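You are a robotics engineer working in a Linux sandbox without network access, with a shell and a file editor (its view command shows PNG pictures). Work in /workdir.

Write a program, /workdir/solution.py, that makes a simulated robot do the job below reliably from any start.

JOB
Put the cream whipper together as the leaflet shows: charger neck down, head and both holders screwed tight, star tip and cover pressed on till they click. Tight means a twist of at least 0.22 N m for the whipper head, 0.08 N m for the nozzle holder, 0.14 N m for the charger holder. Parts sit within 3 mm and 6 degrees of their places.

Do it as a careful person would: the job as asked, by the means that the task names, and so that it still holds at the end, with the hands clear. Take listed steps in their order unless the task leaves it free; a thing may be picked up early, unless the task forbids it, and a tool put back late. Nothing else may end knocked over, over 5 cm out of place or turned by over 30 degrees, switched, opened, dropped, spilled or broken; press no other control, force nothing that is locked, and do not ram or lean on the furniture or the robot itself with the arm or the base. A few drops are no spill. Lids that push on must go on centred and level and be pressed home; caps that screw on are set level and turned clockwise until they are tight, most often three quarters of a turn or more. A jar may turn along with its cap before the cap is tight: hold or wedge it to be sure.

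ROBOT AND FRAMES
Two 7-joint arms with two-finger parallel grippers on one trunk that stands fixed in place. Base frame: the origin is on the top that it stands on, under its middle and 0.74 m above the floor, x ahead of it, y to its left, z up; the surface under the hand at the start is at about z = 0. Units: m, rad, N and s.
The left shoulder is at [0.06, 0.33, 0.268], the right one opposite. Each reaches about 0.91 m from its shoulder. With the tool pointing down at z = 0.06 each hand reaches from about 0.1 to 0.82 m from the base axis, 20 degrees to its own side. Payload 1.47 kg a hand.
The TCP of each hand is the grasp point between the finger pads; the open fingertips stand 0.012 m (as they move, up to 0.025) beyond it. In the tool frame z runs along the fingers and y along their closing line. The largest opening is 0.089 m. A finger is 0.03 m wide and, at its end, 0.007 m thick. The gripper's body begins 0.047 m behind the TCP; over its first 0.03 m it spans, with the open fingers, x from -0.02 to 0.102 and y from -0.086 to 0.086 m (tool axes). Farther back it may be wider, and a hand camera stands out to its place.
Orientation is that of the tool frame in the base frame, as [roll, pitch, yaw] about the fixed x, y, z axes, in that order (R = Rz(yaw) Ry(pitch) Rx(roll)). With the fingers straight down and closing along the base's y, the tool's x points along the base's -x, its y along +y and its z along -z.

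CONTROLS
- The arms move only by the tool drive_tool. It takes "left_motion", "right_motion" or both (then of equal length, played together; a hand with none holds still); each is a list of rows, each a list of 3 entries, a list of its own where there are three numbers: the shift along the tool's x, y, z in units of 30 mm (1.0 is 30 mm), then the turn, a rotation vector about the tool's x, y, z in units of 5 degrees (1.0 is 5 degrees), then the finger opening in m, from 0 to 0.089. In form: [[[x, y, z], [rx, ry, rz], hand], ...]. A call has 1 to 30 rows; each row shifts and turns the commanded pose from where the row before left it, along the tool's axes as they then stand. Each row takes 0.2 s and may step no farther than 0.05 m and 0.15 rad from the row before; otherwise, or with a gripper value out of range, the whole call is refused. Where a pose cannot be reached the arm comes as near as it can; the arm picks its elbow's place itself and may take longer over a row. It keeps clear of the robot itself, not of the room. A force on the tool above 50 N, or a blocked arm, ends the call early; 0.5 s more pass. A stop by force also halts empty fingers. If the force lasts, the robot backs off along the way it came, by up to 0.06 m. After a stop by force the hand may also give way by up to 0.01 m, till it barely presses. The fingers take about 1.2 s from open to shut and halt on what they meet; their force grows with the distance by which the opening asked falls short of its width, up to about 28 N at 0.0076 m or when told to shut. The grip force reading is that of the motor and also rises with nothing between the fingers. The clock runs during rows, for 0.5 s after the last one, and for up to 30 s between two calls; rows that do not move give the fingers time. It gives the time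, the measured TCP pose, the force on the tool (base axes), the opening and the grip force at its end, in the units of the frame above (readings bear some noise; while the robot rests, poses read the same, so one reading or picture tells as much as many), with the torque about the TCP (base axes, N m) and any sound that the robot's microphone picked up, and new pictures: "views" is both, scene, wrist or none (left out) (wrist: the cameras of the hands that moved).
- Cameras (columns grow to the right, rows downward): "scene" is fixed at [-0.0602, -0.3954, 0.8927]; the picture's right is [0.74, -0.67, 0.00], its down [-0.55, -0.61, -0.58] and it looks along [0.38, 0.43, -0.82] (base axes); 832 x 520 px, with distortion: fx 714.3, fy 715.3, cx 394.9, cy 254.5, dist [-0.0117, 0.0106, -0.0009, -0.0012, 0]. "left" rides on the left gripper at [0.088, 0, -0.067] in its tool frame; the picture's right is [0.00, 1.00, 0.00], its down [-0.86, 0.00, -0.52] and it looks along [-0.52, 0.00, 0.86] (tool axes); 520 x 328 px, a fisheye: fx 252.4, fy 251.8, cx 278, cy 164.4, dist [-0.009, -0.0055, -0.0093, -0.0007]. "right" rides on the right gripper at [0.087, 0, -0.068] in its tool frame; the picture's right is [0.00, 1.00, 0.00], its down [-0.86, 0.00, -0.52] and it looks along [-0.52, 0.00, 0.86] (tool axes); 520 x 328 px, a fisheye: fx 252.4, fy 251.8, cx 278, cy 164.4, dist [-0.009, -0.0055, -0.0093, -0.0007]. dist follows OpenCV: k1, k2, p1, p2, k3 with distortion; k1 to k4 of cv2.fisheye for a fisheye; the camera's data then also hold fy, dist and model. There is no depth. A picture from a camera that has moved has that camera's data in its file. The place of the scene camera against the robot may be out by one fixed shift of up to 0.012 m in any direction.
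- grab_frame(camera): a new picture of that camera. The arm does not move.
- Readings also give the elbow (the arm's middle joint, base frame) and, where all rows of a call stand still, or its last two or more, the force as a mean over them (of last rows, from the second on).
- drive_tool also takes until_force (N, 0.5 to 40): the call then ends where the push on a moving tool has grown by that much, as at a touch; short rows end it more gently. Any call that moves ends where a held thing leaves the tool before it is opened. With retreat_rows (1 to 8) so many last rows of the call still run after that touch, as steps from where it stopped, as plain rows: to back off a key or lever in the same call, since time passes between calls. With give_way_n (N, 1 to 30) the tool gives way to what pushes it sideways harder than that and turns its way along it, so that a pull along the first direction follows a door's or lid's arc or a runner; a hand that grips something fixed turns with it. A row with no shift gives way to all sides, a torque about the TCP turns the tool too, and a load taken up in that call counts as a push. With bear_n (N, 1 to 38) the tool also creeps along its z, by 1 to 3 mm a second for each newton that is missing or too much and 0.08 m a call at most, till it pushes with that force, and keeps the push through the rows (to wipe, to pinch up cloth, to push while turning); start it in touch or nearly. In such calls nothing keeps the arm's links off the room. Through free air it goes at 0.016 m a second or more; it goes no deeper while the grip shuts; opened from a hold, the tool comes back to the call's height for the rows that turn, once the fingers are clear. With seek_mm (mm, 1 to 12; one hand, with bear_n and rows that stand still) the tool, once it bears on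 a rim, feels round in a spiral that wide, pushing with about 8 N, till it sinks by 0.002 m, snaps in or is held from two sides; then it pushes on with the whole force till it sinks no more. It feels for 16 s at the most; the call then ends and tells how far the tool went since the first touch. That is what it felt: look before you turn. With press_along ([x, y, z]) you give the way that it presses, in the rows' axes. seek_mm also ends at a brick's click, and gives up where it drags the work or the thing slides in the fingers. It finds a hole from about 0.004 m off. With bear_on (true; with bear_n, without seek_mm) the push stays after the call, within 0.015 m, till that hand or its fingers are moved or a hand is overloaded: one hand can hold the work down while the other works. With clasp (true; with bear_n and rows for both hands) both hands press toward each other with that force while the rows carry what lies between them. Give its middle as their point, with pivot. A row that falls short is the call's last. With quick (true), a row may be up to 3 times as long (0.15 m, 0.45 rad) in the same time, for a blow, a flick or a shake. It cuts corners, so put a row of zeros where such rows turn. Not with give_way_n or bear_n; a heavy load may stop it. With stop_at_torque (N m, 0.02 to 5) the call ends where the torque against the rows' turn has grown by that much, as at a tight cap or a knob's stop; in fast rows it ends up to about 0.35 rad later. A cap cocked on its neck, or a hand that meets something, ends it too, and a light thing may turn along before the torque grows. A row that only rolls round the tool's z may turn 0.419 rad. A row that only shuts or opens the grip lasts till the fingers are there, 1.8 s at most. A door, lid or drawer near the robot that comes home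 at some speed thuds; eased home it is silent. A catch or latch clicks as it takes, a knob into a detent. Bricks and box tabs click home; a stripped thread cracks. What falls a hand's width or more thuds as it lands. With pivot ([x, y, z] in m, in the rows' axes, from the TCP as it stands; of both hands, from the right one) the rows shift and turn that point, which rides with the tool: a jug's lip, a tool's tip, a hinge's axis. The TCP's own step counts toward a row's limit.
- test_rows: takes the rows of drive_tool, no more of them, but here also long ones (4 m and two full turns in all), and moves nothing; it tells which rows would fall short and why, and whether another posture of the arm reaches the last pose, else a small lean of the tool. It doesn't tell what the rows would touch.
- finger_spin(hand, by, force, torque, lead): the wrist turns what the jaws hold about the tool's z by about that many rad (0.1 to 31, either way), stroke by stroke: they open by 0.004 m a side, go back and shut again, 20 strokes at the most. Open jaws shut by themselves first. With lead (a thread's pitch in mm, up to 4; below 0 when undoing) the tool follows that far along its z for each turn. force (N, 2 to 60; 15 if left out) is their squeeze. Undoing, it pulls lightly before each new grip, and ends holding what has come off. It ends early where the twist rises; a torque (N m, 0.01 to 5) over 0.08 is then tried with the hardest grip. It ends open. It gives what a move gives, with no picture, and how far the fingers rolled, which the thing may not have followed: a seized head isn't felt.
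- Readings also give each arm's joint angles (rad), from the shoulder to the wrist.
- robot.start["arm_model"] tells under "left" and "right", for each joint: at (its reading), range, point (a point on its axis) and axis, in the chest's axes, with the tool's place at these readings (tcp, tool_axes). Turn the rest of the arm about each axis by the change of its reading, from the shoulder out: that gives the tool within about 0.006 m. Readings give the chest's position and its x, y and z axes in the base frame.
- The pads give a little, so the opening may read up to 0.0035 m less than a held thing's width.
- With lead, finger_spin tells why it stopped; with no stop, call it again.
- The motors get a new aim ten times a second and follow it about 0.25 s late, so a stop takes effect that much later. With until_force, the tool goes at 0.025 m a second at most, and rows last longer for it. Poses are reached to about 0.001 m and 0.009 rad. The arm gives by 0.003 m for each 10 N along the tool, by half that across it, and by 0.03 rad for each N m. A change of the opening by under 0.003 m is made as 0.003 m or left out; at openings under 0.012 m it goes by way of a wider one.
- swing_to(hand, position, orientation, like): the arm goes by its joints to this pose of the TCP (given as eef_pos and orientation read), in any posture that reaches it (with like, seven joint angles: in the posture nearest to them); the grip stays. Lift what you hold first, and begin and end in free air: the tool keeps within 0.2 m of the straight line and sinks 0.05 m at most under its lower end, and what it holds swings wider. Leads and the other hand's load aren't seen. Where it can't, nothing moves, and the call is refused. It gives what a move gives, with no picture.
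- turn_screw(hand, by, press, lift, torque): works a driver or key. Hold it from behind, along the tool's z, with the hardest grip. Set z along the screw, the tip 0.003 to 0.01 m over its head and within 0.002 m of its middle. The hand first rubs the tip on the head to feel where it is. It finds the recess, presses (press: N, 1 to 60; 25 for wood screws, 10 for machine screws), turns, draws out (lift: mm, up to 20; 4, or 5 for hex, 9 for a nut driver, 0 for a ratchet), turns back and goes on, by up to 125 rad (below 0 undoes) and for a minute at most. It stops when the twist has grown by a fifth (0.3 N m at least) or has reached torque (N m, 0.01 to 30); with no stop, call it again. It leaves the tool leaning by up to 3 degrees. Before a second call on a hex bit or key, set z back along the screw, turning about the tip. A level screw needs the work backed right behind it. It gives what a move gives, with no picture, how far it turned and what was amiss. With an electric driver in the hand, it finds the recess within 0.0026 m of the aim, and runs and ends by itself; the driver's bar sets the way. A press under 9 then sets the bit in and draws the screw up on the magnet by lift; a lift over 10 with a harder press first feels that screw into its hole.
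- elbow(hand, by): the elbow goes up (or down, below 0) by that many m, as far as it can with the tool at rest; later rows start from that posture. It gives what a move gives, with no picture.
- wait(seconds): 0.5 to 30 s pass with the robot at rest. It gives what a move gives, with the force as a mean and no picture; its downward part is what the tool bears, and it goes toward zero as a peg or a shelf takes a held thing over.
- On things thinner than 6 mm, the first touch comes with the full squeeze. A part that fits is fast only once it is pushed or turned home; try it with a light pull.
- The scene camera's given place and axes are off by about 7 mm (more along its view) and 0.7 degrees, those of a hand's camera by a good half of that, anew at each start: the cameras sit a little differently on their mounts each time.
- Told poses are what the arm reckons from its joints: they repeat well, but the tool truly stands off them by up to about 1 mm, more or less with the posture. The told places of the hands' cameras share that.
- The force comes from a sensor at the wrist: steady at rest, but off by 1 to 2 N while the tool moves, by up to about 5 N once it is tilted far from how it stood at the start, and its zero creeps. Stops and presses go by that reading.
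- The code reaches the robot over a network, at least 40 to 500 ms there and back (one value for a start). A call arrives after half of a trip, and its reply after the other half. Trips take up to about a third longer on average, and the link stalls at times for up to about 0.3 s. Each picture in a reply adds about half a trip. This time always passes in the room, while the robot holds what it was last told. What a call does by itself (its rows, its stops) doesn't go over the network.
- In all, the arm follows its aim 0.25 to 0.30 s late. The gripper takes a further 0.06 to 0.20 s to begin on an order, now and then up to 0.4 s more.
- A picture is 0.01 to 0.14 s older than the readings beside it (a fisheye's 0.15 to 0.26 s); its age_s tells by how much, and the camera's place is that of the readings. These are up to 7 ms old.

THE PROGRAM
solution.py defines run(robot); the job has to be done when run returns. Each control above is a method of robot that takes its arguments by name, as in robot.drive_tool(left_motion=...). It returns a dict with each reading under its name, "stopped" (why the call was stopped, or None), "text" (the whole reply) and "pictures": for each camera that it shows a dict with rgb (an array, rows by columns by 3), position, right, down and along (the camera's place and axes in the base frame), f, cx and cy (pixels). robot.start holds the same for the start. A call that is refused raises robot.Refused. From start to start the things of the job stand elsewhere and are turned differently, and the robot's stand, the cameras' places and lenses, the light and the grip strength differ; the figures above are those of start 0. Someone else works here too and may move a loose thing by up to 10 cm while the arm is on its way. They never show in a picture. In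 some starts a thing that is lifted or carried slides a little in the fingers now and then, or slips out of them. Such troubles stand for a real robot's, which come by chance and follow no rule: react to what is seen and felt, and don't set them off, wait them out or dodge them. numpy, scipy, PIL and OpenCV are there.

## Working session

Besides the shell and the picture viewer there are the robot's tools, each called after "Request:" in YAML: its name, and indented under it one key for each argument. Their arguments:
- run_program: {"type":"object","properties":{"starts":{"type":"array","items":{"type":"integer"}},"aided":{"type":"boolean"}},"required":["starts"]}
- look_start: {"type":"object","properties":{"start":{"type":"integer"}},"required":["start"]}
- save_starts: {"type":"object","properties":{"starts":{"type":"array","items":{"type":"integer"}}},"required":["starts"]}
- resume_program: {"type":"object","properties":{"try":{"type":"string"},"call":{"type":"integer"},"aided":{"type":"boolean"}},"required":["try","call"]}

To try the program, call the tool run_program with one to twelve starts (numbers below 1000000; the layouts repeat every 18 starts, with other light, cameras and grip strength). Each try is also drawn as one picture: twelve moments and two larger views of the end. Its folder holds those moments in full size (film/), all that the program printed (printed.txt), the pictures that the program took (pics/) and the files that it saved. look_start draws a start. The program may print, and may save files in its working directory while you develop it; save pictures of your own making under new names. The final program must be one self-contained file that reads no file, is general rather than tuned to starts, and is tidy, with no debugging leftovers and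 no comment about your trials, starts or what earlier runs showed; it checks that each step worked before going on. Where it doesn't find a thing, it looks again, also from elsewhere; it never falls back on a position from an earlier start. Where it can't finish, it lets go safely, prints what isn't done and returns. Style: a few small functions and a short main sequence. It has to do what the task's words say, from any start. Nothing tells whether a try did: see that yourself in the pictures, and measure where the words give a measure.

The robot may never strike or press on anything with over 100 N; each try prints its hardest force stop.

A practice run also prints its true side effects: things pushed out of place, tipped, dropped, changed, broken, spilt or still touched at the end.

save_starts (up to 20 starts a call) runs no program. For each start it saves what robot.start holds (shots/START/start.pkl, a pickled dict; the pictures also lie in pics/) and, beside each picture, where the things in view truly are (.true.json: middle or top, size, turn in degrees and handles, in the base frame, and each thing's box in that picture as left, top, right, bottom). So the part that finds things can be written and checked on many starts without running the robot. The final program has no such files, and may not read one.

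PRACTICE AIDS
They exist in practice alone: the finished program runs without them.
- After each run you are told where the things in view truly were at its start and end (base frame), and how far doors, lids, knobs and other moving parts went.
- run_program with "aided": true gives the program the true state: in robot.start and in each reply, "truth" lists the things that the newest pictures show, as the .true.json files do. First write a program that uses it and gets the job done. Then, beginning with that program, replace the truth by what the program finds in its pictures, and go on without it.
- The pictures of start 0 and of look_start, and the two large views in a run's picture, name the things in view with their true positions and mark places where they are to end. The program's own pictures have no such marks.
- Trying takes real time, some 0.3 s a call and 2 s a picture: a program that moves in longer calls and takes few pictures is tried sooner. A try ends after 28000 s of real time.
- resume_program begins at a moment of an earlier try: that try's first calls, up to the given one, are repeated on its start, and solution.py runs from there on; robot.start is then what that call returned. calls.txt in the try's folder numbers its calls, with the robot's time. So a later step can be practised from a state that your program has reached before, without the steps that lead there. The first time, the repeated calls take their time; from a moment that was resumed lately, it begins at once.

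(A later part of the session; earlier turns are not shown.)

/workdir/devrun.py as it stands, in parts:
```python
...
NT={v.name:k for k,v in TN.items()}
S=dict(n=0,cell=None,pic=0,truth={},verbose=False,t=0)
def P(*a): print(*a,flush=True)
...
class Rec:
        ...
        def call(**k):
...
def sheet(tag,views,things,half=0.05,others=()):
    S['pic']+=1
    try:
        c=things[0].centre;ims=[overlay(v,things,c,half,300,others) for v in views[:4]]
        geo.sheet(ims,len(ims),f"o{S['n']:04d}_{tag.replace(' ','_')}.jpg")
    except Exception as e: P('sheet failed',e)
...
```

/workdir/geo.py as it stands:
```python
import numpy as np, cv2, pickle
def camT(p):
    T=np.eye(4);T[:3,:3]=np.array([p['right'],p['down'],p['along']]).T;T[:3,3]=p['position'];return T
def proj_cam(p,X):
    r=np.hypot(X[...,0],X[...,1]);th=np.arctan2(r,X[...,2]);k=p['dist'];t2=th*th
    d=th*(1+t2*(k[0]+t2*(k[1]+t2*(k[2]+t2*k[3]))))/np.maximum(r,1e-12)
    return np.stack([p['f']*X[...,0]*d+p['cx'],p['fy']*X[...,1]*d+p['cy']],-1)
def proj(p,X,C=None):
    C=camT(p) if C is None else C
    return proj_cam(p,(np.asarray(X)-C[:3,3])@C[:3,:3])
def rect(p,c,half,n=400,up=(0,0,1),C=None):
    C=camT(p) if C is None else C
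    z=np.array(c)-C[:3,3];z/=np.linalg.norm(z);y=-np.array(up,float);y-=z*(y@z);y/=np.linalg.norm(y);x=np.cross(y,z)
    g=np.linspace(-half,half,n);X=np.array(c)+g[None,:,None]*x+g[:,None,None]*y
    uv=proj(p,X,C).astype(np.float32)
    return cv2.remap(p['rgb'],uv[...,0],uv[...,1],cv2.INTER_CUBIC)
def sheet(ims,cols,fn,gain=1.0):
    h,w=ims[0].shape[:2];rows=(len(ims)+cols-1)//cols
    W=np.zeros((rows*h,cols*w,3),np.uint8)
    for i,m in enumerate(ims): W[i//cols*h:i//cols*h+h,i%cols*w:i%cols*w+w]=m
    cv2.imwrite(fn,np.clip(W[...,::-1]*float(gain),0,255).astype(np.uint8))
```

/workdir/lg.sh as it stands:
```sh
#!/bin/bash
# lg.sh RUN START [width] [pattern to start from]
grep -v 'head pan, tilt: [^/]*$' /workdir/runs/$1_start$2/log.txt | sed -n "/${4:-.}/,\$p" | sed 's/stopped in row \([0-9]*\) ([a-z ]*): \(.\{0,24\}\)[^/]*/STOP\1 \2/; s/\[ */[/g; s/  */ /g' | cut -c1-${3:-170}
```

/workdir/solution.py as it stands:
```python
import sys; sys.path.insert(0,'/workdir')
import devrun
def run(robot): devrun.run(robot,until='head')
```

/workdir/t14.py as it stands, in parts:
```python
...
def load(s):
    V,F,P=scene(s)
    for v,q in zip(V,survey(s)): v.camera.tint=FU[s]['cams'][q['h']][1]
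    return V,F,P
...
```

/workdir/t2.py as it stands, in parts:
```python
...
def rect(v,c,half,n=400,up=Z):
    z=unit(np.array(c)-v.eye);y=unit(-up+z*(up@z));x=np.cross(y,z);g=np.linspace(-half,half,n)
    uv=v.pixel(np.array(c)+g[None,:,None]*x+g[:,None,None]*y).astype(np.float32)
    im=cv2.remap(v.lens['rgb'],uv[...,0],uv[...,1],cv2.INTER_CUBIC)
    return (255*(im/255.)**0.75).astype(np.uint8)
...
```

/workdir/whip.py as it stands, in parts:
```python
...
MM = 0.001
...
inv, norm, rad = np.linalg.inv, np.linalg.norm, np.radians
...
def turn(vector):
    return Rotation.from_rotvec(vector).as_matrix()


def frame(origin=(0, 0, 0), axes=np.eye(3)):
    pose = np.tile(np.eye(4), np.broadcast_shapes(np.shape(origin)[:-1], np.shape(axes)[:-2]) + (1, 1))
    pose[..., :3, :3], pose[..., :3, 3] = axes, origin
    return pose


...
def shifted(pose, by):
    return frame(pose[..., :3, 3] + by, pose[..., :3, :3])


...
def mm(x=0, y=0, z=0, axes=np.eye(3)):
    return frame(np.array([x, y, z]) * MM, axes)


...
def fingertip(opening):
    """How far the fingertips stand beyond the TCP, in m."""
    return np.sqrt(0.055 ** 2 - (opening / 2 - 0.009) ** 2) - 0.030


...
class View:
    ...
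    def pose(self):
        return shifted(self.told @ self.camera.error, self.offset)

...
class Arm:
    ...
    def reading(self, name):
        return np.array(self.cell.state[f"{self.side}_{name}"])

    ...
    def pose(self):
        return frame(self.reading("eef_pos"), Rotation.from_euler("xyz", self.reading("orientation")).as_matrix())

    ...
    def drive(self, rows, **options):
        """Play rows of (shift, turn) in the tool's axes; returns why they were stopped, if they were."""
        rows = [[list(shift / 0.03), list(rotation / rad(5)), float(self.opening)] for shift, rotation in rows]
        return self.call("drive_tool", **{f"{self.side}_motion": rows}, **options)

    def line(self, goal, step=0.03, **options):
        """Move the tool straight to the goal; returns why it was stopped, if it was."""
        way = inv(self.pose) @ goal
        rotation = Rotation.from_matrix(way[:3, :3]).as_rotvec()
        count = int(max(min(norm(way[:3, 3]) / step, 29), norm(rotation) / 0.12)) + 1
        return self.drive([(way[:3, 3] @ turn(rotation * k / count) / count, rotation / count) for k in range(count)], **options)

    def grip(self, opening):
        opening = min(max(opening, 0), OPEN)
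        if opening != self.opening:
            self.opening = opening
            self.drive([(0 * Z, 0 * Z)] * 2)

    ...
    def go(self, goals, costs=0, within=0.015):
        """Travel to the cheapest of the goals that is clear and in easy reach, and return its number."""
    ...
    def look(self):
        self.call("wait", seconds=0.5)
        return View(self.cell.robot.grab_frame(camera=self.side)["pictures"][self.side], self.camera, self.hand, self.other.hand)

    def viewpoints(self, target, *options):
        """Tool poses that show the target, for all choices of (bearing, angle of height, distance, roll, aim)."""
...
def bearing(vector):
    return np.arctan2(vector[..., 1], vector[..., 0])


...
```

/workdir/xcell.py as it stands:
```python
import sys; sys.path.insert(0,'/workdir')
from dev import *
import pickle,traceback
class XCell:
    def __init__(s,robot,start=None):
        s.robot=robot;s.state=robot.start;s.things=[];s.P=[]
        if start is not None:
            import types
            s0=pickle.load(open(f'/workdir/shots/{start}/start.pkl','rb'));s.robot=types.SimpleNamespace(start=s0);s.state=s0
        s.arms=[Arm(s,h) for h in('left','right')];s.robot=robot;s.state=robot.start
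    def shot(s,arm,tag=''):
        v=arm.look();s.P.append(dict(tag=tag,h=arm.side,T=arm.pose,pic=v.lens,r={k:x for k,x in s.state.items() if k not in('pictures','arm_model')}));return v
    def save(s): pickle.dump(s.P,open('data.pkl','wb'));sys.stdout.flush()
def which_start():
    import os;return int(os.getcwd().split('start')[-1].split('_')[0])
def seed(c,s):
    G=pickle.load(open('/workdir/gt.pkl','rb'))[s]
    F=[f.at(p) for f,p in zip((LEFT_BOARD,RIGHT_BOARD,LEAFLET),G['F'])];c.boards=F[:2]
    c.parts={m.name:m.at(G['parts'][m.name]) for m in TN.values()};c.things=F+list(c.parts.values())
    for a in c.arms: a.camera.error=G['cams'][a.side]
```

```bash
cd /workdir && for r in 012 014 017 018 019 020 021 022; do echo "#### $r"; sed -n '3,40p' runs/${r}_start1/solution.py | cut -c1-260 | grep -v '^$' | tail -9; cut -c1-150 runs/${r}_start1/log.txt | sed 's/  */ /g' | grep -v '#.*drive [lr] p.*g0 j7 [-0-9.]* *$' | head -14; done 2>&1 | head -150
```

```text
#### 012
        p=P['gasket'];L.grip(0.056);T=frame(p.pose[:3,3]+(-0.001+fingertip(0.042))*Z,A);L.go(L.raised(T)[None],within=0.003);L.line(T,until_force=5)
        for o in (41,38,34):
            L.grip(o*MM);ims.append(L.look().lens['rgb'])
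            L.line(shifted(L.pose,0.015*Z),step=0.004);ims.append(L.look().lens['rgb']);print(tr(c,'gasket'))
            L.call('wait',seconds=5);ims.append(L.look().lens['rgb']);print(tr(c,'gasket'))
            L.line(T,until_force=3);L.grip(0.05)
        geo.sheet([i[110:,130:430] for i in ims],3,'s.png',1.3)
    except Exception: traceback.print_exc(file=sys.stdout)
    sys.stdout.flush()
 #1 22s drive_ l p[473.8 204.3 112. ] F[0.2 0. 0.5] Mz0.000 o74.9 g0 j7 1.07 
 #2 23s drive_ l p[473.8 204.4 112.5] F[-0.2 0.1 0.6] Mz0.000 o17.9 g0 j7 1.07 
 #3 24s drive_ l p[494.2 184.8 120.2] F[0.2 0. 0.4] Mz0.000 o17.9 g0 j7 1.10 
 #4 27s drive_ l {'until_force': 5} p[492.7 185.4 68.6] F[ 0.3 -0.3 0.6] Mz0.000 o17.9 g0 j7 1.08 
 #7 30s drive_ l p[492.8 185.4 68.9] F[ 0.1 -0.2 0.6] Mz0.010 o7.3 g28 j7 1.09 
 #10 32s drive_ l p[493.2 185.1 99.1] F[-0.2 -0.1 -0.2] Mz-0.010 o7.3 g28 j7 1.09 
[([0.475, 0.203, 0.061], [0.059, 0.059, 0.045], 0)]
[([0.475, 0.204, 0.062], [0.059, 0.059, 0.045], 0)]
 #16 42s drive_ l {'until_force': 3} p[492.8 185.2 69. ] F[0. 0.2 0.1] Mz0.000 o7.3 g28 j7 1.09 
 #17 44s drive_ l p[492.6 185.3 68.9] F[0.2 0.1 0.4] Mz0.000 o17.9 g0 j7 1.09 
 #18 44s drive_ l p[492.1 185.4 119.9] F[-0.2 0.4 0. ] Mz0.000 o18.5 g0 j7 1.10 
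 #19 46s drive_ l p[492.3 185.3 120. ] F[-0.2 0.1 0. ] Mz0.000 o55.9 g0 j7 1.10 
 #21 51s drive_ l {'until_force': 5} p[420.1 293.7 41.6] F[-0.1 0.1 0.2] Mz0.000 o55.9 g0 j7 0.88 
 #22 52s drive_ l p[420. 293.7 41.5] F[-0.1 0. 0.2] Mz0.000 o42.1 g1 j7 0.88 
#### 014
            L.line(shifted(T,dz*MM*Z));L.grip(o*MM)
            for k in range(6):
                if k: L.drive([(-Z*1.5*MM,0*Z)])
                L.call('wait',seconds=1);s=dict(c.state)
                ims.append(L.look().lens['rgb']);print(o,dz,'z %.1f'%(L.pose[2,3]*1e3),s['left_ft_force'],s['left_opening'],s['left_gripper_force'],tr(c,'gasket'),tr(c,'board')[-1][0])
            L.line(shifted(T,dz*MM*Z),until_force=3);L.grip(0.056)
        geo.sheet([i[150:290,190:370] for i in ims],6,'s.png',1.3)
    except Exception: traceback.print_exc(file=sys.stdout)
    sys.stdout.flush()
37 0 z 41.7 [-0.1, 0.3, 0.3] 0.0421 13.9 [([0.42, 0.294, 0.022], [0.043, 0.043, 0.005], 0)] [0.361, 0.248, 0.012]
37 0 z 43.9 [-0.4, 0.0, 0.2] 0.0421 13.0 [([0.42, 0.294, 0.023], [0.043, 0.043, 0.005], 0)] [0.361, 0.248, 0.012]
37 0 z 44.7 [-0.4, 0.0, 0.0] 0.0411 11.8 [([0.42, 0.294, 0.023], [0.043, 0.043, 0.005], 0)] [0.361, 0.248, 0.012]
37 0 z 47.6 [-0.9, 0.8, 2.3] 0.0369 2.2 [([0.42, 0.292, 0.024], [0.043, 0.043, 0.005], 7)] [0.361, 0.248, 0.012]
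 #18 68s drive_ l p[419.4 293.8 48.1] F[-1.8 1.6 1.8] Mz-0.010 o36.4 g1 j7 0.88 stopped in row 1 (left hand): the held thing left the tool; the c
37 0 z 48.1 [0.2, 0.4, 0.3] 0.0364 0.4 [([0.421, 0.292, 0.023], [0.043, 0.043, 0.005], 6)] [0.361, 0.248, 0.012]
37 0 z 48.9 [0.1, 0.5, 0.2] 0.0364 0.0 [([0.421, 0.292, 0.023], [0.043, 0.043, 0.005], 5)] [0.361, 0.248, 0.012]
 #26 75s drive_ l {'until_force': 3} p[419.6 294. 47.8] F[-0.5 0.2 1. ] Mz-0.010 o36.4 g0 j7 0.88 stopped in row 1 (left hand): the force on the 
37 2.5 z 44.2 [-0.2, -0.1, 0.1] 0.0411 11.9 [([0.42, 0.293, 0.022], [0.043, 0.043, 0.005], 1)] [0.361, 0.248, 0.012]
37 2.5 z 45.4 [-0.2, 0.0, 0.0] 0.0411 11.5 [([0.42, 0.293, 0.023], [0.043, 0.043, 0.005], 1)] [0.361, 0.248, 0.012]
37 2.5 z 47.9 [0.4, 0.1, 1.7] 0.0369 1.5 [([0.422, 0.292, 0.023], [0.043, 0.043, 0.005], 4)] [0.362, 0.247, 0.012]
 #41 89s drive_ l p[419.8 292.9 48. ] F[0.4 0. 0.9] Mz0.010 o36.9 g1 j7 0.88 stopped in row 1 (left hand): the held thing left the tool; the comma
37 2.5 z 48.0 [-0.1, 0.2, 0.7] 0.0369 1.0 [([0.422, 0.292, 0.023], [0.043, 0.043, 0.005], 4)] [0.362, 0.247, 0.012]
37 2.5 z 48.8 [-0.1, 0.0, 0.2] 0.0364 0.0 [([0.422, 0.292, 0.022], [0.043, 0.043, 0.005], 0)] [0.362, 0.247, 0.012]
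#### 017
        checkpoint(c,'sleeve')
        a=bring(c,P['measuring tube'],mm(z=82.6),0.041);lower(c,a,0.078);release(c,a,0,82.6);check(c,a,'measuring tube');print(tr(c,'tube','bottle'))
        checkpoint(c,'tube')
        a=bring(c,P['gasket'],mm(z=120),0.016,plan_at=0.011);print(tr(c,'gasket'));lower(c,a,0.120,step=MM);release(c,a,0,120);check(c,a,'gasket');print(tr(c,'gasket','tube','bottle'))
        checkpoint(c,'gasket')
        a=bring(c,P['head'],mm(z=104),0.032);checkpoint(c,'head0',side=a.side);lower(c,a,0.100);a.look();a.other.look();print(tr(c,'head','gasket','tube','bottle'))
        checkpoint(c,'head',side=a.side)
    except Exception: traceback.print_exc(file=sys.stdout)
    sys.stdout.flush()
sleeve refit [0.72] [-0.75 0.23 0. ] [0. 0. 1.]
grasp left (np.float64(7.3), np.float64(23.3)) [-26.2 -0. 35. ] [ 0. 0. -1.]
 #16 26s drive_ l {'until_force': 8} p[447.9 204.4 69.1] F[0.2 0.1 0.1] Mz0.000 o23.1 g0 j7 -1.28 
 align sleeve [0.7 0.6] held moved [ 0.04 -0.33 0.63] W [ 0.38 -1.31 0.81] err [1.46 0.01 0.36] rot [ 0.22 -0.17 0. ]
 align sleeve [0.71 0.56] held moved [ 0.11 -0.18 -0.05] W [0.04 0.03 0.37] err [-0.22 0.15 -0.47] rot [-0.14 0.38 0. ]
 #34 48s drive_ l {'until_force': 3} p[298.4 68.4 144. ] F[ 0. -0.4 0. ] Mz0.000 o7.3 g28 j7 -1.30 
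 lowered to [321.42 54.63 85.16] [ 0. -0.4 0. ]
 check sleeve [0.7 0.57] [-0.87 0.35 10.91] [ 0.01 -0. 1. ]
[('r bottle', [0.321, 0.056, 0.059], [0.0, 0.118], 0, -78.0), ('p sleeve', [0.321, 0.056, 0.034], [0.012, 0.057], 0, 151.0)]
CHECKPOINT sleeve 40
measuring tube refit [0.66] [ 0.21 -2.57 0. ] [0. 0. 1.]
grasp right (np.float64(29.2), np.float64(45.2)) [ 0. -0. 38.4] [ 0. 0. -1.]
 #60 84s drive_ r {'until_force': 8} p[221.9 197.4 73. ] F[-0.2 -0.1 -0.2] Mz-0.010 o44.7 g0 j7 -2.01 
 align measuring tube [0.59 0.61] held moved [0.94 1.57 0.32] W [-0.11 0.37 -0.55] err [-2.09 0.23 -0.68] rot [ 0.33 0.24 -0. ]
#### 018
        seat(c,'sleeve',0,11.7)
        a=bring(c,P['gasket'],mm(z=120),0.016,plan_at=0.011);print(tr(c,'gasket'));lower(c,a,0.120,step=MM);release(c,a,0,120);check(c,a,'gasket');print(tr(c,'gasket','tube','bottle'))
        checkpoint(c,'gasket')
        a=bring(c,P['head'],mm(z=104),0.032);lower(c,a,0.100,step=MM);a.other.look();print(tr(c,'head','bottle'))
        release(c,a,0,113,spare=12);check(c,a,'head');print(tr(c,'head','bottle'))
        checkpoint(c,'head',side=a.side)
        R.park();hold_bottle(c,L);L.look();print(tr(c,'head','bottle'));checkpoint(c,'held')
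    except Exception: traceback.print_exc(file=sys.stdout)
    sys.stdout.flush()
gasket refit [0.81] [-0.4 0.02 0. ] [0. 0. 1.]
grasp left (np.float64(42.8), np.float64(58.8)) [ 0. -0. -9.] [ 0. 0. -1.]
 #111 155s drive_ l {'until_force': 8} p[419.9 294.1 34.5] F[-0.5 0.1 0.3] Mz0.000 o58.8 g0 j7 2.18 
 #113 157s drive_ l p[419.4 294. 57.8] F[0. 0.8 0. ] Mz0.000 o41.1 g1 j7 2.20 stopped in row 1 (left hand): the held thing left the tool; the com
[('gasket', [0.42, 0.294, 0.04], [0.038, 0.043], 0, 85.0)]
 align gasket [0.26 0.57] held moved [ 0.44 0.65 -1.5 ] W [-0.6 -0.1 -0.15] err [-1.02 -1.36 1.46] rot [ 2.04 -1.8 0. ]
 align gasket [0.28 0.57] held moved [0.27 2.21 0.13] W [ 0.12 -0.19 0.22] err [ 0.4 -2.23 -0.21] rot [-0.24 2.24 0. ]
 align gasket [0.3 0.57] held moved [-0.97 1.83 -0.37] W [0.07 0.03 0.05] err [ 0.5 -1.39 1.18] rot [ 0.85 1.66 -0. ]
[('gasket', [0.32, 0.056, 0.131], [0.126, 0.136], 5, 38.0)]
 #139 184s drive_ l {'until_force': 3} p[321.3 51. 147. ] F[-0.2 0.3 1.8] Mz-0.010 o40.8 g0 j7 2.12 stopped in row 15 (left hand): the force on t
 lowered to [320.44 56.33 124.97] [-0.2 0.3 1.8]
 check gasket [0.4 0.59] [ -0.47 0.11 120.35] [ 0.01 -0.01 1. ]
[('r bottle', [0.321, 0.056, 0.059], [0.0, 0.118], 0, -78.0), ('ing tube', [0.321, 0.056, 0.108], [0.083, 0.132], 0, 102.0), ('gasket', [0.32, 0.056, 
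CHECKPOINT gasket 145
#### 019
        k=a.go(shifted(tools,0.04*Z),within=3*MM);inh(c,a,'gasket');a.line(shifted(tools[k],0.018*Z));inh(c,a,'gasket')
        watch(a,goal[:3,3]+0.013*Z);inh(c,a,'gasket');align(c,a,mm(z=120),0.016,tag='a');a.grip(0.0406);inh(c,a,'gasket');align(c,a,mm(z=120),0.014);inh(c,a,'gasket')
        checkpoint(c,'over')
        lower(c,a,0.120,step=MM);inh(c,a,'gasket');release(c,a,0,120,lift=0.025);a.look();print(tr(c,'gasket'))
        a.grip(0.0325);T=frame(c.whipper.pose[:3,3]+(0.136+fingertip(0.0325))*Z,a.pose[:3,:3]);a.line(T);a.line(shifted(T,-0.014*Z),step=MM,until_force=3);a.look();print(tr(c,'gasket','bottle'),'tips',a.pose[2,3]-fingertip(0.0325))
        a.line(shifted(a.pose,0.06*Z));a.grip(OPEN);check(c,a,'gasket');print(tr(c,'gasket','tube','bottle'))
        checkpoint(c,'gasket')
    except Exception: traceback.print_exc(file=sys.stdout)
    sys.stdout.flush()
 in hand gasket [-0.11 0.52 17.8 ] tilt 0 o 0.0411 tip 23.8
 in hand gasket [-0.15 0.51 35.8 ] tilt 0 o 0.0372 tip 24.2
 in hand gasket [-0.74 0.9 97.6 ] tilt 0 o 0.0372 tip 24.2
 in hand gasket [253.87 32.95 160.42] tilt 0 o 0.0372 tip 24.2
 in hand gasket [257.85 32.04 135.71] tilt 0 o 0.0372 tip 24.2
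 in hand gasket [257.85 32.04 135.71] tilt 0 o 0.0372 tip 24.2
 align gasket [0.14 0.54] held moved [0.64 0.13 0.82] W [-0.47 0.02 -0.29] err [-0.36 1.41 -2.81] rot [ 2.23 1.46 -0. ]
 align gasket [0.11 0.55] held moved [-0.65 0.56 0.11] W [ 0.12 -0.11 -0.26] err [ 0.78 -0.76 -0.54] rot [ 0.66 -0.06 0. ]
 align gasket [0.11 0.54] held moved [ 0.12 0.81 -0.06] W [-0.05 -0.04 -0.12] err [ 0.09 -0.77 0.29] rot [ 2.53 -0.26 0. ]
 in hand gasket [246.95 38.65 153.14] tilt 0 o 0.04 tip 23.9
 align gasket [0.14 0.54] held moved [0.14 1.98 0.16] W [-0.07 0.05 -0.05] err [-0.08 -2.1 -3.01] rot [-1.04 -3.55 0. ]
 align gasket [0.14 0.55] held moved [-0.69 -0.29 -0.87] W [0. 0.15 0.05] err [0.83 0.4 1.42] rot [-0.68 -1.21 0. ]
 align gasket [0.16 0.54] held moved [-1.5 -0.22 -1.8 ] W [ 0.1 -0.11 -0.01] err [ 1.2 -0.07 1.42] rot [-1.36 -1.22 0. ]
 in hand gasket [251.15 23.38 150.53] tilt 0 o 0.04 tip 23.9
#### 020
        a.line(shifted(T,0.02*Z),step=0.003);inh(c,a,'gasket');shake()
        B=frame([0.35,0.29,0.0098+fingertip(0.038)],T[:3,:3]);a.line(shifted(B,0.04*Z),step=0.01);a.line(B,until_force=3,step=0.005);a.grip(0.056);inh(c,a,'gasket')
        for o in (39.5,37,34,30):
            print('squeeze',o);a.grip(o*MM);a.call('wait',seconds=3);inh(c,a,'gasket');a.line(shifted(B,0.06*Z),step=0.006);inh(c,a,'gasket');shake()
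            g=tr(c,'gasket')[0][1]
            if g[2]>0.03: a.line(B,until_force=3,step=0.005);a.grip(0.056)
            else: a.grip(0.056);B[:2,3]=g[:2];a.line(shifted(B,0.04*Z));a.line(B,until_force=3,step=0.005)
    except Exception: traceback.print_exc(file=sys.stdout)
    sys.stdout.flush()
 in hand gasket [-0.11 0.52 17.8 ] tilt 0 o 0.0411 tip 23.8
 in hand gasket [-0.89 0.08 18. ] tilt 0 o 0.0411 tip 23.8
 in hand gasket [-1.02 0.7 18. ] tilt 0 o 0.0411 tip 23.8
 in hand gasket [-0.32 0.29 18.2 ] tilt 0 o 0.0411 tip 23.8
 in hand gasket [ 28.18 110.89 67.28] tilt 0 o 0.0408 tip 23.8
 in hand gasket [-55.49 -39. 65.77] tilt 0 o 0.0408 tip 23.8
 #133 177s drive_ l {'until_force': 3} p[350. 289.9 33.6] F[0.2 0.2 0.2] Mz-0.010 o40.8 g0 j7 2.26 
 in hand gasket [-86.34 24.43 21.64] tilt 0 o 0.0559 tip 21.6
squeeze 39.5
 in hand gasket [-86.34 24.43 21.64] tilt 0 o 0.04 tip 23.9
 in hand gasket [-86.37 25.13 82.58] tilt 0 o 0.04 tip 23.9
 in hand gasket [-86.26 24.73 111.88] tilt 0 o 0.04 tip 23.9
 in hand gasket [-86.47 25.04 83.18] tilt 0 o 0.04 tip 23.9
 in hand gasket [-38.86 133.57 84.21] tilt 0 o 0.04 tip 23.9
#### 021
        def back():
            g=tr(c,'gasket')[0][1];print(flush=True)
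            if g[2]>0.03: a.line(shifted(B,0.02*Z));a.line(B,until_force=3,step=0.005);a.grip(0.056)
            else: a.grip(0.056);B[:2,3]=g[:2];a.line(shifted(B,0.04*Z));a.line(B,until_force=3,step=0.005)
        a.rise();shake(4);back()
```

```bash
cd /workdir && grep -n '#18[6-9] \|#19[0-2] ' runs/039_start2/calls_full.txt | cut -c1-160; sed -n '188,193p' runs/039_start2/calls.txt | cut -c1-120
cat >> devrun.py <<'EOF'
def restore(robot,ck,n=0):
    sys.stdout=open('log.txt','w',buffering=1);sys.stderr=sys.stdout;S['w0']=time.time()
    c,S['n'],S['truth']=pickle.load(open(ck,'rb'));c.robot=Rec(robot);c.state=robot.start;S['cell']=c;S['n']=n or S['n']
    for a in c.arms: a.opening=a.reading('opening')
    return c
def tr(name):
    t=S['truth'][NT.get(name,name)];return np.array(t['centre']),t['tilt'],t['size']
EOF
cat > solution.py <<'EOF'
import sys; sys.path.insert(0,'/workdir')
from devrun import *
def run(robot):
    c=restore(robot,'/workdir/runs/039_start2/ck_gasket.pkl',190);a=c.arms[0]
    try:
        a.look();g0=tr('gasket')[0];T0=a.pose;T0[:2,3]=g0[:2];T0=T0@frame(axes=turn(-1.2*Z))
        for o,tw,dy in [(38,1,0),(38,1,1.5),(39.5,1,-1.5),(35,1,0),(35,1,1.5),(30,1,-1),(39.5,.5,1),(38,0.5,2),(38,0,0)]:
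            a.grip(0.058);T=T0@mm(0,dy,0);a.line(T);a.grip(o*MM);r=(a.reading('opening')*1e3,a.reading('gripper_force'),a.reading('ft_force'))
            s=a.drive([(-1*MM*Z,-tw*0.12*Z)]*8)
            a.look();P(o,tw,dy,r,'dz',(a.pose[2,3]-T[2,3])*1e3,(tr('gasket')[0]-g0)*1e3,tr('gasket')[1:],s and s[:40])
            s=a.line(shifted(a.pose,0.016*Z),step=0.008);U=a.pose
            a.line(shifted(U,0.1*Y),step=0.008);a.look();g=tr('gasket');P('    carried',(g[0]-g0)*1e3,g[1:],s and s[:40])
            if g[0][1]-g0[1]<0.09 or g[0][2]<0.03: break
            a.line(U,step=0.008);a.look();g=tr('gasket')[0];a.line(shifted(a.pose,g0+0.0055*Z-g),step=0.003);a.grip(0.058);a.look();P('    back',(tr('gasket')[0]-g0)*1e3,tr('gasket')[1])
    except Exception: traceback.print_exc(file=sys.stdout)
EOF
```

```text
140:  #186 283s reach_for drive l  p[407.4 235.8  58.6] F[0.6 0.1 0.3] Mz0.000 o58.9 g0 j7 2.49 
141:  #187 284s look wait r {'seconds': 0.5} p[ 219.7 -520.1  350. ] F[-0.1 -0.1  0.1] Mz0.020 o37.6 g0 j7 -2.02 
142:  #189 285s reach_for drive l  p[407.2 235.7  58.8] F[ 0.3 -0.1  0.6] Mz0.000 o58.9 g0 j7 2.48 
143:  #190 287s reach_for drive l {'until_force': 5} p[407.4 235.7  35.8] F[0.3 0.1 0.5] Mz0.000 o58.9 g0 j7 2.49 
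144:  #191 289s unpeg drive l  p[407.3 235.8  35.7] F[0.5 0.  0.5] Mz0.000 o42.5 g6 j7 2.49 
145:  #192 290s unpeg drive l  p[408.4 235.9  60.2] F[0.5 0.  0.4] Mz-0.010 o40.3 g1 j7 2.50 stopped in row 1 (left hand): the held thing left the tool; the com
188 284.2 s grab_frame
189 285.1 s drive_tool
190 286.7 s drive_tool
191 288.8 s drive_tool
192 289.7 s drive_tool
193 293.1 s drive_tool
```

Request:
resume_program:
  try: "039_start2"
  call: 190
  aided: true

```text
start 2: the program ran to its end; ended at 302 s after 12 calls; force stops 0; side effects: none; picture: runs/040_start2/film.png
truly, at the start (base frame, m): whipper bottle middle [0.335, 0.017, 0.059], turned -76.0 degrees; grip sleeve middle [0.311, 0.251, 0.032], turned 163.0 degrees; measuring tube middle [0.184, 0.082, 0.019], turned 127.0 degrees; gasket middle [0.407, 0.236, 0.022], turned 96.0 degrees; valve piston middle [0.292, -0.27, 0.028], turned -35.0 degrees; cream charger middle [0.345, -0.213, 0.042], turned -139.0 degrees; whipper head middle [0.396, 0.129, 0.038], turned -128.0 degrees; nozzle holder middle [0.474, -0.146, 0.021], turned -140.0 degrees; charger holder middle [0.395, -0.283, 0.024], turned 131.0 degrees; star tip middle [0.428, -0.203, 0.017], turned 163.0 degrees; tip cover middle [0.294, -0.169, 0.019], turned 96.0 degrees; drying board middle [0.357, 0.181, 0.012], turned -84.0 degrees; leaflet middle [0.63, -0.02, 0.133], turned -90.0 degrees; drying board middle [0.355, -0.215, 0.019], turned -103.0 degrees
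truly, at the end (base frame, m): whipper bottle middle [0.335, 0.017, 0.059], turned -76.0 degrees; grip sleeve middle [0.335, 0.017, 0.034], turned 174.0 degrees; measuring tube middle [0.335, 0.018, 0.108], turned 130.0 degrees; gasket middle [0.408, 0.235, 0.022], turned 109.0 degrees; valve piston middle [0.292, -0.27, 0.028], turned -35.0 degrees; cream charger middle [0.345, -0.213, 0.042], turned -139.0 degrees; whipper head middle [0.397, 0.128, 0.038], turned -128.0 degrees; charger holder middle [0.395, -0.283, 0.024], turned 131.0 degrees; star tip middle [0.428, -0.203, 0.017], turned 163.0 degrees; tip cover middle [0.294, -0.169, 0.019], turned 96.0 degrees; drying board middle [0.358, 0.18, 0.012], turned -84.0 degrees; leaflet middle [0.63, -0.02, 0.133], turned -90.0 degrees
```

```bash
cd /workdir; ./lg.sh 040 2
```

```text
 #196 295s ? drive l p[408.4 235.2 38.6] F[0.2 -0.1 0.2] Mz-0.010 o40.0 g6 j7 3.06 left hand out of reach, approached as far as the arm can: row 3 (row 3: joint 7 at its 
38 1 0 (np.float64(41.6), array(10.9), array([0.4, -0.1, 0.8])) dz 2.500000000000002 [1. -1. 0.] (1, [0.043, 0.043, 0.005]) STOP4 the held t
 #199 298s ? drive l p[408.1 235.3 54. ] F[0.5 0.1 0. ] Mz-0.010 o37.6 g0 j7 3.06 STOP2 the held thing left the 
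 carried [1. -1. 0.] (0, [0.043, 0.043, 0.005]) STOP2 the held t
```

```bash
cd /workdir && cut -c1-200 runs/040_start2/calls_full.txt; python3 -c "
import pickle;s=pickle.load(open('shots/2/start.pkl','rb'));m=s['arm_model']['left'];print(m['axis'][6],m['tool_axes'],m['range'])
s=pickle.load(open('shots/1/start.pkl','rb'));m=s['arm_model']['left'];print(m['axis'][6],m['tool_axes'],m['range'])"; grep -n 'j7\|posture\[6\]' ex2.py | cut -c1-220
```

```text
  #191 288s look wait r {'seconds': 0.5} p[ 219.7 -520.1  349.7] F[ 0.  -0.5  0.2] Mz0.010 o37.6 g0 j7 -2.02 
  #193 289s ? drive l  p[407.2 235.7  36.1] F[0.4 0.1 0.5] Mz0.000 o58.9 g0 j7 2.49 
  #194 292s ? drive l  p[407.7 235.3  36.5] F[ 0.5 -0.1  0.5] Mz0.000 o58.9 g0 j7 3.06 
  #195 294s ? drive l  p[408.  235.3  35.9] F[ 0.4 -0.1  0.8] Mz0.000 o41.6 g11 j7 3.06 
  #196 295s ? drive l  p[408.4 235.2  38.6] F[ 0.2 -0.1  0.2] Mz-0.010 o40.0 g6 j7 3.06 left hand out of reach, approached as far as the arm can: row 3 (row 3: joint 7 at its end (1 is at the shoulder
  #197 296s look wait r {'seconds': 0.5} p[ 219.7 -520.   349.7] F[ 0.2 -0.2  0.2] Mz0.020 o37.6 g0 j7 -2.02 
  #199 298s ? drive l  p[408.1 235.3  54. ] F[0.5 0.1 0. ] Mz-0.010 o37.6 g0 j7 3.06 stopped in row 2 (left hand): the held thing left the tool; the commanded pose is now the measured one
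  #200 301s ? drive l  p[407.9 335.4  53.8] F[0.5 0.  0. ] Mz0.000 o37.3 g0 j7 2.77 
  #201 302s look wait r {'seconds': 0.5} p[ 219.7 -520.1  349.7] F[ 0.1 -0.1  0.5] Mz0.020 o37.6 g0 j7 -2.02 
[0.0003, -0.0001, 1.0] [[-1.0, -0.0001, 0.0003], [-0.0001, 1.0, 0.0001], [-0.0003, 0.0001, -1.0]] [[-3.05433, 3.05433], [-2.02458, 2.05949], [-3.05433, 3.05433], [-0.05236, 3.15905], [-3.05433, 3.05433], [-1.65806, 3.10669], [-3.05433, 3.05433]]
[0.0004, -0.0012, 1.0] [[-1.0, 0.0005, 0.0005], [0.0005, 1.0, 0.0012], [-0.0004, 0.0012, -1.0]] [[-3.05433, 3.05433], [-2.02458, 2.05949], [-3.05433, 3.05433], [-0.05236, 3.15905], [-3.05433, 3.05433], [-1.65806, 3.10669], [-3.05433, 3.05433]]
90:        while R.posture[6]<2.5:
96:        R.grip((width+spare)*MM);back=R.posture[6]+2.7;m=int(back/0.4)+1;R.drive([(0*Z,-back/m*Z)]*m)
```

```bash
cd /workdir && python3 -c "
import pickle,numpy as np
np.set_printoptions(precision=2,suppress=True,linewidth=200)
for st in (1,2,9):
  s=pickle.load(open(f'shots/{st}/start.pkl','rb'))
  for h in('left','right'):
    m=s['arm_model'][h];print(st,h,np.array(m['at']),np.array(m['axis']).round(2).tolist(),np.array(m['tool_axes'][2]))
print(np.array(m['point']),np.array(m['tcp']))
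"; sed -n 84,100p ex2.py | cut -c1-250
```

```text
1 left [ 0.66 -0.27 -0.02  1.91 -0.01  1.5  -2.5 ] [[0.0, 0.0, -1.0], [0.61, 0.79, 0.0], [0.21, -0.16, -0.96], [0.6, 0.8, -0.01], [-0.8, 0.59, 0.07], [0.6, 0.8, 0.0], [0.0, -0.0, 1.0]] [-0.  0. -1.]
1 right [ 1.12 -0.54 -0.43  2.04 -0.22  1.61 -2.41] [[0.0, 0.0, 1.0], [-0.9, 0.44, 0.0], [-0.23, -0.46, 0.86], [-0.66, 0.72, 0.22], [0.74, 0.67, 0.03], [-0.67, 0.74, 0.0], [-0.0, -0.0, -1.0]] [-0. -0. -1.]
2 left [ 0.67 -0.3  -0.04  2.06 -0.01  1.38 -2.51] [[0.0, 0.0, -1.0], [0.62, 0.79, 0.0], [0.23, -0.18, -0.96], [0.59, 0.81, -0.01], [-0.79, 0.58, 0.19], [0.59, 0.81, -0.0], [0.0, -0.0, 1.0]] [-0.  0. -1.]
2 right [ 1.32 -0.83 -0.67  2.06 -0.49  1.77 -2.41] [[0.0, 0.0, 1.0], [-0.97, 0.25, 0.0], [-0.18, -0.71, 0.68], [-0.66, 0.6, 0.46], [0.73, 0.65, 0.19], [-0.66, 0.75, -0.0], [0.0, -0.0, -1.0]] [ 0. -0. -1.]
9 left [ 1.42 -0.78 -0.81  2.2  -0.54  1.54 -2.35] [[0.0, 0.0, -1.0], [0.99, 0.15, 0.0], [0.11, -0.69, -0.71], [0.6, 0.61, -0.51], [-0.7, 0.71, 0.03], [0.71, 0.7, 0.0], [-0.0, -0.0, 1.0]] [ 0.  0. -1.]
9 right [ 0.71 -0.22 -0.04  1.92 -0.01  1.45 -2.47] [[0.0, 0.0, 1.0], [-0.65, 0.76, 0.0], [-0.17, -0.14, 0.98], [-0.62, 0.78, 0.01], [0.78, 0.62, -0.12], [-0.62, 0.78, 0.0], [-0.0, 0.0, -1.0]] [-0.  0. -1.]
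[[ 0.06 -0.33  0.  ]
 [ 0.06 -0.33  0.  ]
 [ 0.01 -0.37  0.29]
 [ 0.05 -0.34  0.3 ]
 [ 0.32 -0.12  0.33]
 [ 0.32 -0.12  0.33]
 [ 0.38 -0.07  0.23]] [ 0.38 -0.07  0.08]
    T=top(c,R,x,ztip,width);ok=room_for(T,width+4,spare-4,[W,L.hand],0.01)>1.5*MM;T=T[ok];print('spins free',ok.sum())
    q,st=R.reach(T,R.obstacles());k=R.go(shifted(T,0.05*Z),q[:,6],within=0.004)
    V=[L.look(),R.look()];w0=W.pose;print('fit',fit(V,{W:LEVEL*[.2,.2,0,0,0,.3]},[L.hand,R.hand],reaches=(8,4,2),drift=0.3*MM),(W.pose-w0)[:3,3]*1e3)
    R.line(top(c,R,x,ztip,width)[ok][k],until_force=5);vb=c.robot.verbose
    for i in range(n):
        R.grip(0);print(' gripped',R.reading('opening'),R.reading('ft_force'),R.reading('ft_torque'),'z',R.pose[2,3]);log=[];a=0
        while R.posture[6]<2.5:
            st=R.call('drive_tool',**{R.side+'_motion':[[[0,0,0],[0,0,step/20],0]]*4},bear_n=3,stop_at_torque=stop);a+=step
            log.append(R.reading('ft_torque')[2])
            if st or log[-1]>stop: break
        tot+=a;L.look();print(' stroke',a,'total',tot,'Mz',(np.array(log)*100).astype(int).tolist(),'z',R.pose[2,3],R.reading('ft_force'),tr(c,'holder','bottle'))
        if st or log[-1]>stop: return
        R.grip((width+spare)*MM);back=R.posture[6]+2.7;m=int(back/0.4)+1;R.drive([(0*Z,-back/m*Z)]*m)
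def tighten(c,R,goal,n=14):
    log=[]
    for k in range(n):
        R.drive([(0*Z,rad(1)*Z)]*2);log.append(R.reading('ft_torque')[2])
```

```bash
cd /workdir && sed -i 's/;T0=T0@frame(axes=turn(-1.2\*Z))//; s/-tw\*0.12\*Z/tw*0.12*Z/' solution.py
```

```text
(no output)
```

Request:
resume_program:
  try: "039_start2"
  call: 190
  aided: true

```text
start 2: the program ran to its end; ended at 300 s after 12 calls; force stops 0; side effects: none; picture: runs/041_start2/film.png
truly, at the start (base frame, m): whipper bottle middle [0.335, 0.017, 0.059], turned -76.0 degrees; grip sleeve middle [0.311, 0.251, 0.032], turned 163.0 degrees; measuring tube middle [0.184, 0.082, 0.019], turned 127.0 degrees; gasket middle [0.407, 0.236, 0.022], turned 96.0 degrees; valve piston middle [0.292, -0.27, 0.028], turned -35.0 degrees; cream charger middle [0.345, -0.213, 0.042], turned -139.0 degrees; whipper head middle [0.396, 0.129, 0.038], turned -128.0 degrees; nozzle holder middle [0.474, -0.146, 0.021], turned -140.0 degrees; charger holder middle [0.395, -0.283, 0.024], turned 131.0 degrees; star tip middle [0.428, -0.203, 0.017], turned 163.0 degrees; tip cover middle [0.294, -0.169, 0.019], turned 96.0 degrees; drying board middle [0.357, 0.181, 0.012], turned -84.0 degrees; leaflet middle [0.63, -0.02, 0.133], turned -90.0 degrees; drying board middle [0.355, -0.215, 0.019], turned -103.0 degrees
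truly, at the end (base frame, m): whipper bottle middle [0.335, 0.017, 0.059], turned -76.0 degrees; grip sleeve middle [0.335, 0.017, 0.034], turned 174.0 degrees; measuring tube middle [0.335, 0.018, 0.108], turned 130.0 degrees; gasket middle [0.408, 0.237, 0.022], turned 65.0 degrees; valve piston middle [0.292, -0.27, 0.028], turned -35.0 degrees; cream charger middle [0.345, -0.213, 0.042], turned -139.0 degrees; whipper head middle [0.396, 0.13, 0.038], turned -128.0 degrees; charger holder middle [0.395, -0.283, 0.024], turned 131.0 degrees; star tip middle [0.428, -0.203, 0.017], turned 163.0 degrees; tip cover middle [0.294, -0.169, 0.019], turned 96.0 degrees; drying board middle [0.358, 0.182, 0.012], turned -84.0 degrees; leaflet middle [0.63, -0.02, 0.133], turned -90.0 degrees
```

```bash
cd /workdir; ./lg.sh 041 2
```

```text
 #196 294s ? drive l p[407.8 236. 42.6] F[-0.2 0.4 0.9] Mz0.010 o36.7 g3 j7 1.67 STOP7 the held thing left the 
38 1 0 (np.float64(42.5), array(13.8), array([0.5, -0.1, 0.6])) dz 6.6999999999999975 [1. 1. 1.] (5, [0.043, 0.043, 0.005]) STOP7 the held t
 #199 296s ? drive l p[407.6 236.1 54.6] F[0.5 -0.1 0. ] Mz-0.010 o37.6 g0 j7 1.68 STOP3 the held thing left the 
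 carried [1. 1. 0.] (0, [0.043, 0.043, 0.005]) STOP3 the held t
```

```bash
cd /workdir && cat > solution.py <<'EOF'
import sys; sys.path.insert(0,'/workdir')
from devrun import *
def run(robot):
    c=restore(robot,'/workdir/runs/039_start2/ck_gasket.pkl',190);a=c.arms[0];b=c.arms[1];ims=[]
    try:
        a.look();g0=tr('gasket')[0];T0=a.pose;T0[:2,3]=g0[:2]
        own=bearing(-T0[:3,0])
        G,ch=b.viewpoints(g0,own+rad(np.array([0,180,10,-10,170,190,20,-20,160,200])),rad(np.array([18,25,32])),[0.14,0.17,0.2],rad(np.array([0,90,-90,180])),[-0.5,-0.3,0,0.15])
        k=b.go(G,ch[:,1]+5*ch[:,2]+2*np.abs(np.sin(ch[:,0]-own)),0.008);P(ch[k])
        def show(tag):
            v=b.look();g=tr('gasket');P(tag,f"tips {(a.pose[2,3]-fingertip(a.reading('opening')))*1e3:.1f} o{a.reading('opening')*1e3:.1f} g{a.reading('gripper_force')}",a.reading('ft_force'),(g[0]-g0)*1e3,g[1:],S['truth']['gasket']['foot_top_z'])
            ims.append(geo.rect(v.lens,g0,0.035,320))
        a.line(shifted(T0,-0.002*Z));show('open');a.grip(0.038);show('grip');a.call('wait',seconds=3);show('wait')
        for k in range(9): a.drive([(-1.3*MM*Z,0*Z)]);show('lift')
        geo.sheet(ims,4,'s.png',1.5)
    except Exception: traceback.print_exc(file=sys.stdout)
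EOF
```

```text
(no output)
```

Request:
resume_program:
  try: "039_start2"
  call: 190
  aided: true

```text
start 2: the program ran to its end; ended at 328 s after 42 calls; force stops 0; side effects: cw gasket is still touched; picture: runs/042_start2/film.png
truly, at the start (base frame, m): whipper bottle middle [0.335, 0.017, 0.059], turned -76.0 degrees; grip sleeve middle [0.311, 0.251, 0.032], turned 163.0 degrees; measuring tube middle [0.184, 0.082, 0.019], turned 127.0 degrees; gasket middle [0.407, 0.236, 0.022], turned 96.0 degrees; valve piston middle [0.292, -0.27, 0.028], turned -35.0 degrees; cream charger middle [0.345, -0.213, 0.042], turned -139.0 degrees; whipper head middle [0.396, 0.129, 0.038], turned -128.0 degrees; nozzle holder middle [0.474, -0.146, 0.021], turned -140.0 degrees; charger holder middle [0.395, -0.283, 0.024], turned 131.0 degrees; star tip middle [0.428, -0.203, 0.017], turned 163.0 degrees; tip cover middle [0.294, -0.169, 0.019], turned 96.0 degrees; drying board middle [0.357, 0.181, 0.012], turned -84.0 degrees; leaflet middle [0.63, -0.02, 0.133], turned -90.0 degrees; drying board middle [0.355, -0.215, 0.019], turned -103.0 degrees
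truly, at the end (base frame, m): whipper bottle middle [0.335, 0.017, 0.059], turned -76.0 degrees; grip sleeve middle [0.335, 0.017, 0.034], turned 174.0 degrees; measuring tube middle [0.335, 0.018, 0.108], turned 130.0 degrees; gasket middle [0.406, 0.237, 0.024], turned 92.0 degrees; valve piston middle [0.292, -0.27, 0.028], turned -35.0 degrees; cream charger middle [0.345, -0.213, 0.042], turned -139.0 degrees; whipper head middle [0.396, 0.129, 0.038], turned -128.0 degrees; nozzle holder middle [0.474, -0.146, 0.021], turned -140.0 degrees; charger holder middle [0.395, -0.283, 0.024], turned 131.0 degrees; star tip middle [0.428, -0.203, 0.017], turned 163.0 degrees; drying board middle [0.357, 0.181, 0.012], turned -84.0 degrees; leaflet middle [0.63, -0.02, 0.133], turned -90.0 degrees; drying board middle [0.355, -0.215, 0.019], turned -103.0 degrees
```

```bash
cd /workdir && ./lg.sh 042 2
```

```text
[-0.9 0.3 0.2 0. 0. ]
open tips 12.9 o58.9 g0.0 [0.5 0. 0.3] [0. 0. 0.] (0, [0.043, 0.043, 0.005]) [0.019, 0.024]
grip tips 10.5 o42.5 g13.6 [0.6 0. 0.4] [0. 0. 0.] (0, [0.043, 0.043, 0.005]) [0.019, 0.024]
wait tips 10.5 o42.5 g13.6 [0.6 0.1 0.3] [0. 0. 0.] (0, [0.043, 0.043, 0.005]) [0.019, 0.024]
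lift tips 11.4 o42.5 g13.6 [0.7 0.1 0.2] [0. 0. 1.] (0, [0.043, 0.043, 0.005]) [0.02, 0.025]
lift tips 12.4 o42.5 g13.4 [0.6 0. 0.1] [0. 0. 1.] (1, [0.043, 0.043, 0.005]) [0.02, 0.026]
lift tips 14.5 o42.5 g12.5 [0.6 -0.1 0.1] [0. 0. 1.] (2, [0.043, 0.043, 0.005]) [0.02, 0.027]
lift tips 15.2 o41.6 g10.4 [0.4 -0.1 -0.1] [0. 0. 1.] (2, [0.043, 0.043, 0.005]) [0.02, 0.027]
lift tips 16.1 o40.3 g7.0 [0.5 0. 0. ] [0. 1. 2.] (3, [0.043, 0.043, 0.005]) [0.02, 0.028]
 #221 320s ? drive l p[407.6 235.9 42.2] F[0.4 0. -0.1] Mz-0.010 o39.6 g4 j7 2.50 STOP1 the held thing left the 
lift tips 18.4 o42.5 g11.6 [0.4 0. -0.2] [0. 1. 2.] (4, [0.043, 0.043, 0.005]) [0.02, 0.028]
lift tips 19.5 o42.5 g11.8 [0.2 0. -0.1] [0. 1. 2.] (4, [0.043, 0.043, 0.005]) [0.019, 0.028]
lift tips 21.6 o42.5 g12.3 [0.5 -0.2 -0.1] [0. 1. 2.] (4, [0.043, 0.043, 0.005]) [0.019, 0.028]
lift tips 22.7 o42.5 g12.5 [0.6 0. -0.2] [-1. 1. 2.] (4, [0.043, 0.043, 0.005]) [0.019, 0.028]
```

View /workdir/runs/042_start2/s.png

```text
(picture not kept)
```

```bash
cd /workdir && cat > solution.py <<'EOF'
import sys; sys.path.insert(0,'/workdir')
from devrun import *
import devrun;devrun.P=lambda *a:None
def run(robot):
    c=restore(robot,'/workdir/runs/039_start2/ck_gasket.pkl',190);a=c.arms[0];rng=np.random.default_rng(1)
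    try:
        a.look();g0=tr('gasket')[0];T0=a.pose@frame(axes=turn(1.0*Z));T0[:2,3]=g0[:2];T0[2,3]=0.0345
        def st(): a.look();g=tr('gasket');return (g[0]-g0)*1e3,g[1],g[2][:2]
        for o,step in [(42,24),(42,6),(41.5,24),(41.5,6),(42,2),(42.3,24),(41,24),(41,50),(40,50),(42,50),(41.5,50),(41.5,2),(42,24),(42,6),(41.5,24),(41.5,6)]:
            d=rng.uniform(-.7,.7,2);a.grip(0.058);T=T0@mm(*d,0);a.line(shifted(T,0.025*Z));a.line(T);a.grip(o*MM);print(f"o{o} step{step} d{d} -> {a.reading('opening')*1e3:.1f} g{a.reading('gripper_force')}",end=' ')
            s=a.drive([(-step*MM*Z*0.99,0*Z)]*max(24//step,1));U=shifted(T,0.024*Z);r=st();print('up',*r,'left' if s else '',f"{a.reading('opening')*1e3:.1f}",end=' ')
            a.line(U,step=0.008)
            if r[0][2]>8:
                a.line(shifted(U,0.1*Y),step=0.008);a.line(U,step=0.008);r=st();print('carried',*r,end=' ')
                if r[0][2]<5: print('LOST');break
                a.line(shifted(a.pose,(5.5*Z-r[0])*MM),step=0.003);a.grip(0.058);r=st();print('back',*r[:2],end='')
            for k in range(3):
                if r[1]<3: break
                a.grip(0.07);w=np.arctan2(r[0][1],r[0][0])-bearing(T0[:3,1]);w=(w+np.pi/2)%np.pi-np.pi/2;V=frame(T0[:3,3],turn(w*Z)@T0[:3,:3])
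                a.line(shifted(V,0.03*Z));a.line(V,until_force=4);a.grip(0.044);a.grip(0.058);r=st();print(' recentre',*r[:2],end='');a.line(shifted(a.pose,0.03*Z))
            print()
            if r[1]>=3 or norm(r[0])>4: break
    except Exception: traceback.print_exc(file=sys.stdout)
EOF
```

```text
(no output)
```

Request:
resume_program:
  try: "039_start2"
  call: 190
  aided: true

```text
start 2: the program ran to its end; ended at 503 s after 186 calls; force stops 0; side effects: none; picture: runs/043_start2/film.png
truly, at the start (base frame, m): whipper bottle middle [0.335, 0.017, 0.059], turned -76.0 degrees; grip sleeve middle [0.311, 0.251, 0.032], turned 163.0 degrees; measuring tube middle [0.184, 0.082, 0.019], turned 127.0 degrees; gasket middle [0.407, 0.236, 0.022], turned 96.0 degrees; valve piston middle [0.292, -0.27, 0.028], turned -35.0 degrees; cream charger middle [0.345, -0.213, 0.042], turned -139.0 degrees; whipper head middle [0.396, 0.129, 0.038], turned -128.0 degrees; nozzle holder middle [0.474, -0.146, 0.021], turned -140.0 degrees; charger holder middle [0.395, -0.283, 0.024], turned 131.0 degrees; star tip middle [0.428, -0.203, 0.017], turned 163.0 degrees; tip cover middle [0.294, -0.169, 0.019], turned 96.0 degrees; drying board middle [0.357, 0.181, 0.012], turned -84.0 degrees; leaflet middle [0.63, -0.02, 0.133], turned -90.0 degrees; drying board middle [0.355, -0.215, 0.019], turned -103.0 degrees
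truly, at the end (base frame, m): whipper bottle middle [0.335, 0.017, 0.059], turned -76.0 degrees; grip sleeve middle [0.335, 0.017, 0.034], turned 174.0 degrees; measuring tube middle [0.335, 0.018, 0.108], turned 130.0 degrees; gasket middle [0.406, 0.237, 0.022], turned 85.0 degrees; valve piston middle [0.292, -0.27, 0.028], turned -35.0 degrees; cream charger middle [0.345, -0.213, 0.042], turned -139.0 degrees; whipper head middle [0.397, 0.129, 0.038], turned -128.0 degrees; charger holder middle [0.395, -0.283, 0.024], turned 131.0 degrees; star tip middle [0.428, -0.203, 0.017], turned 163.0 degrees; tip cover middle [0.294, -0.169, 0.019], turned 96.0 degrees; drying board middle [0.358, 0.181, 0.012], turned -84.0 degrees; leaflet middle [0.63, -0.02, 0.133], turned -90.0 degrees
```

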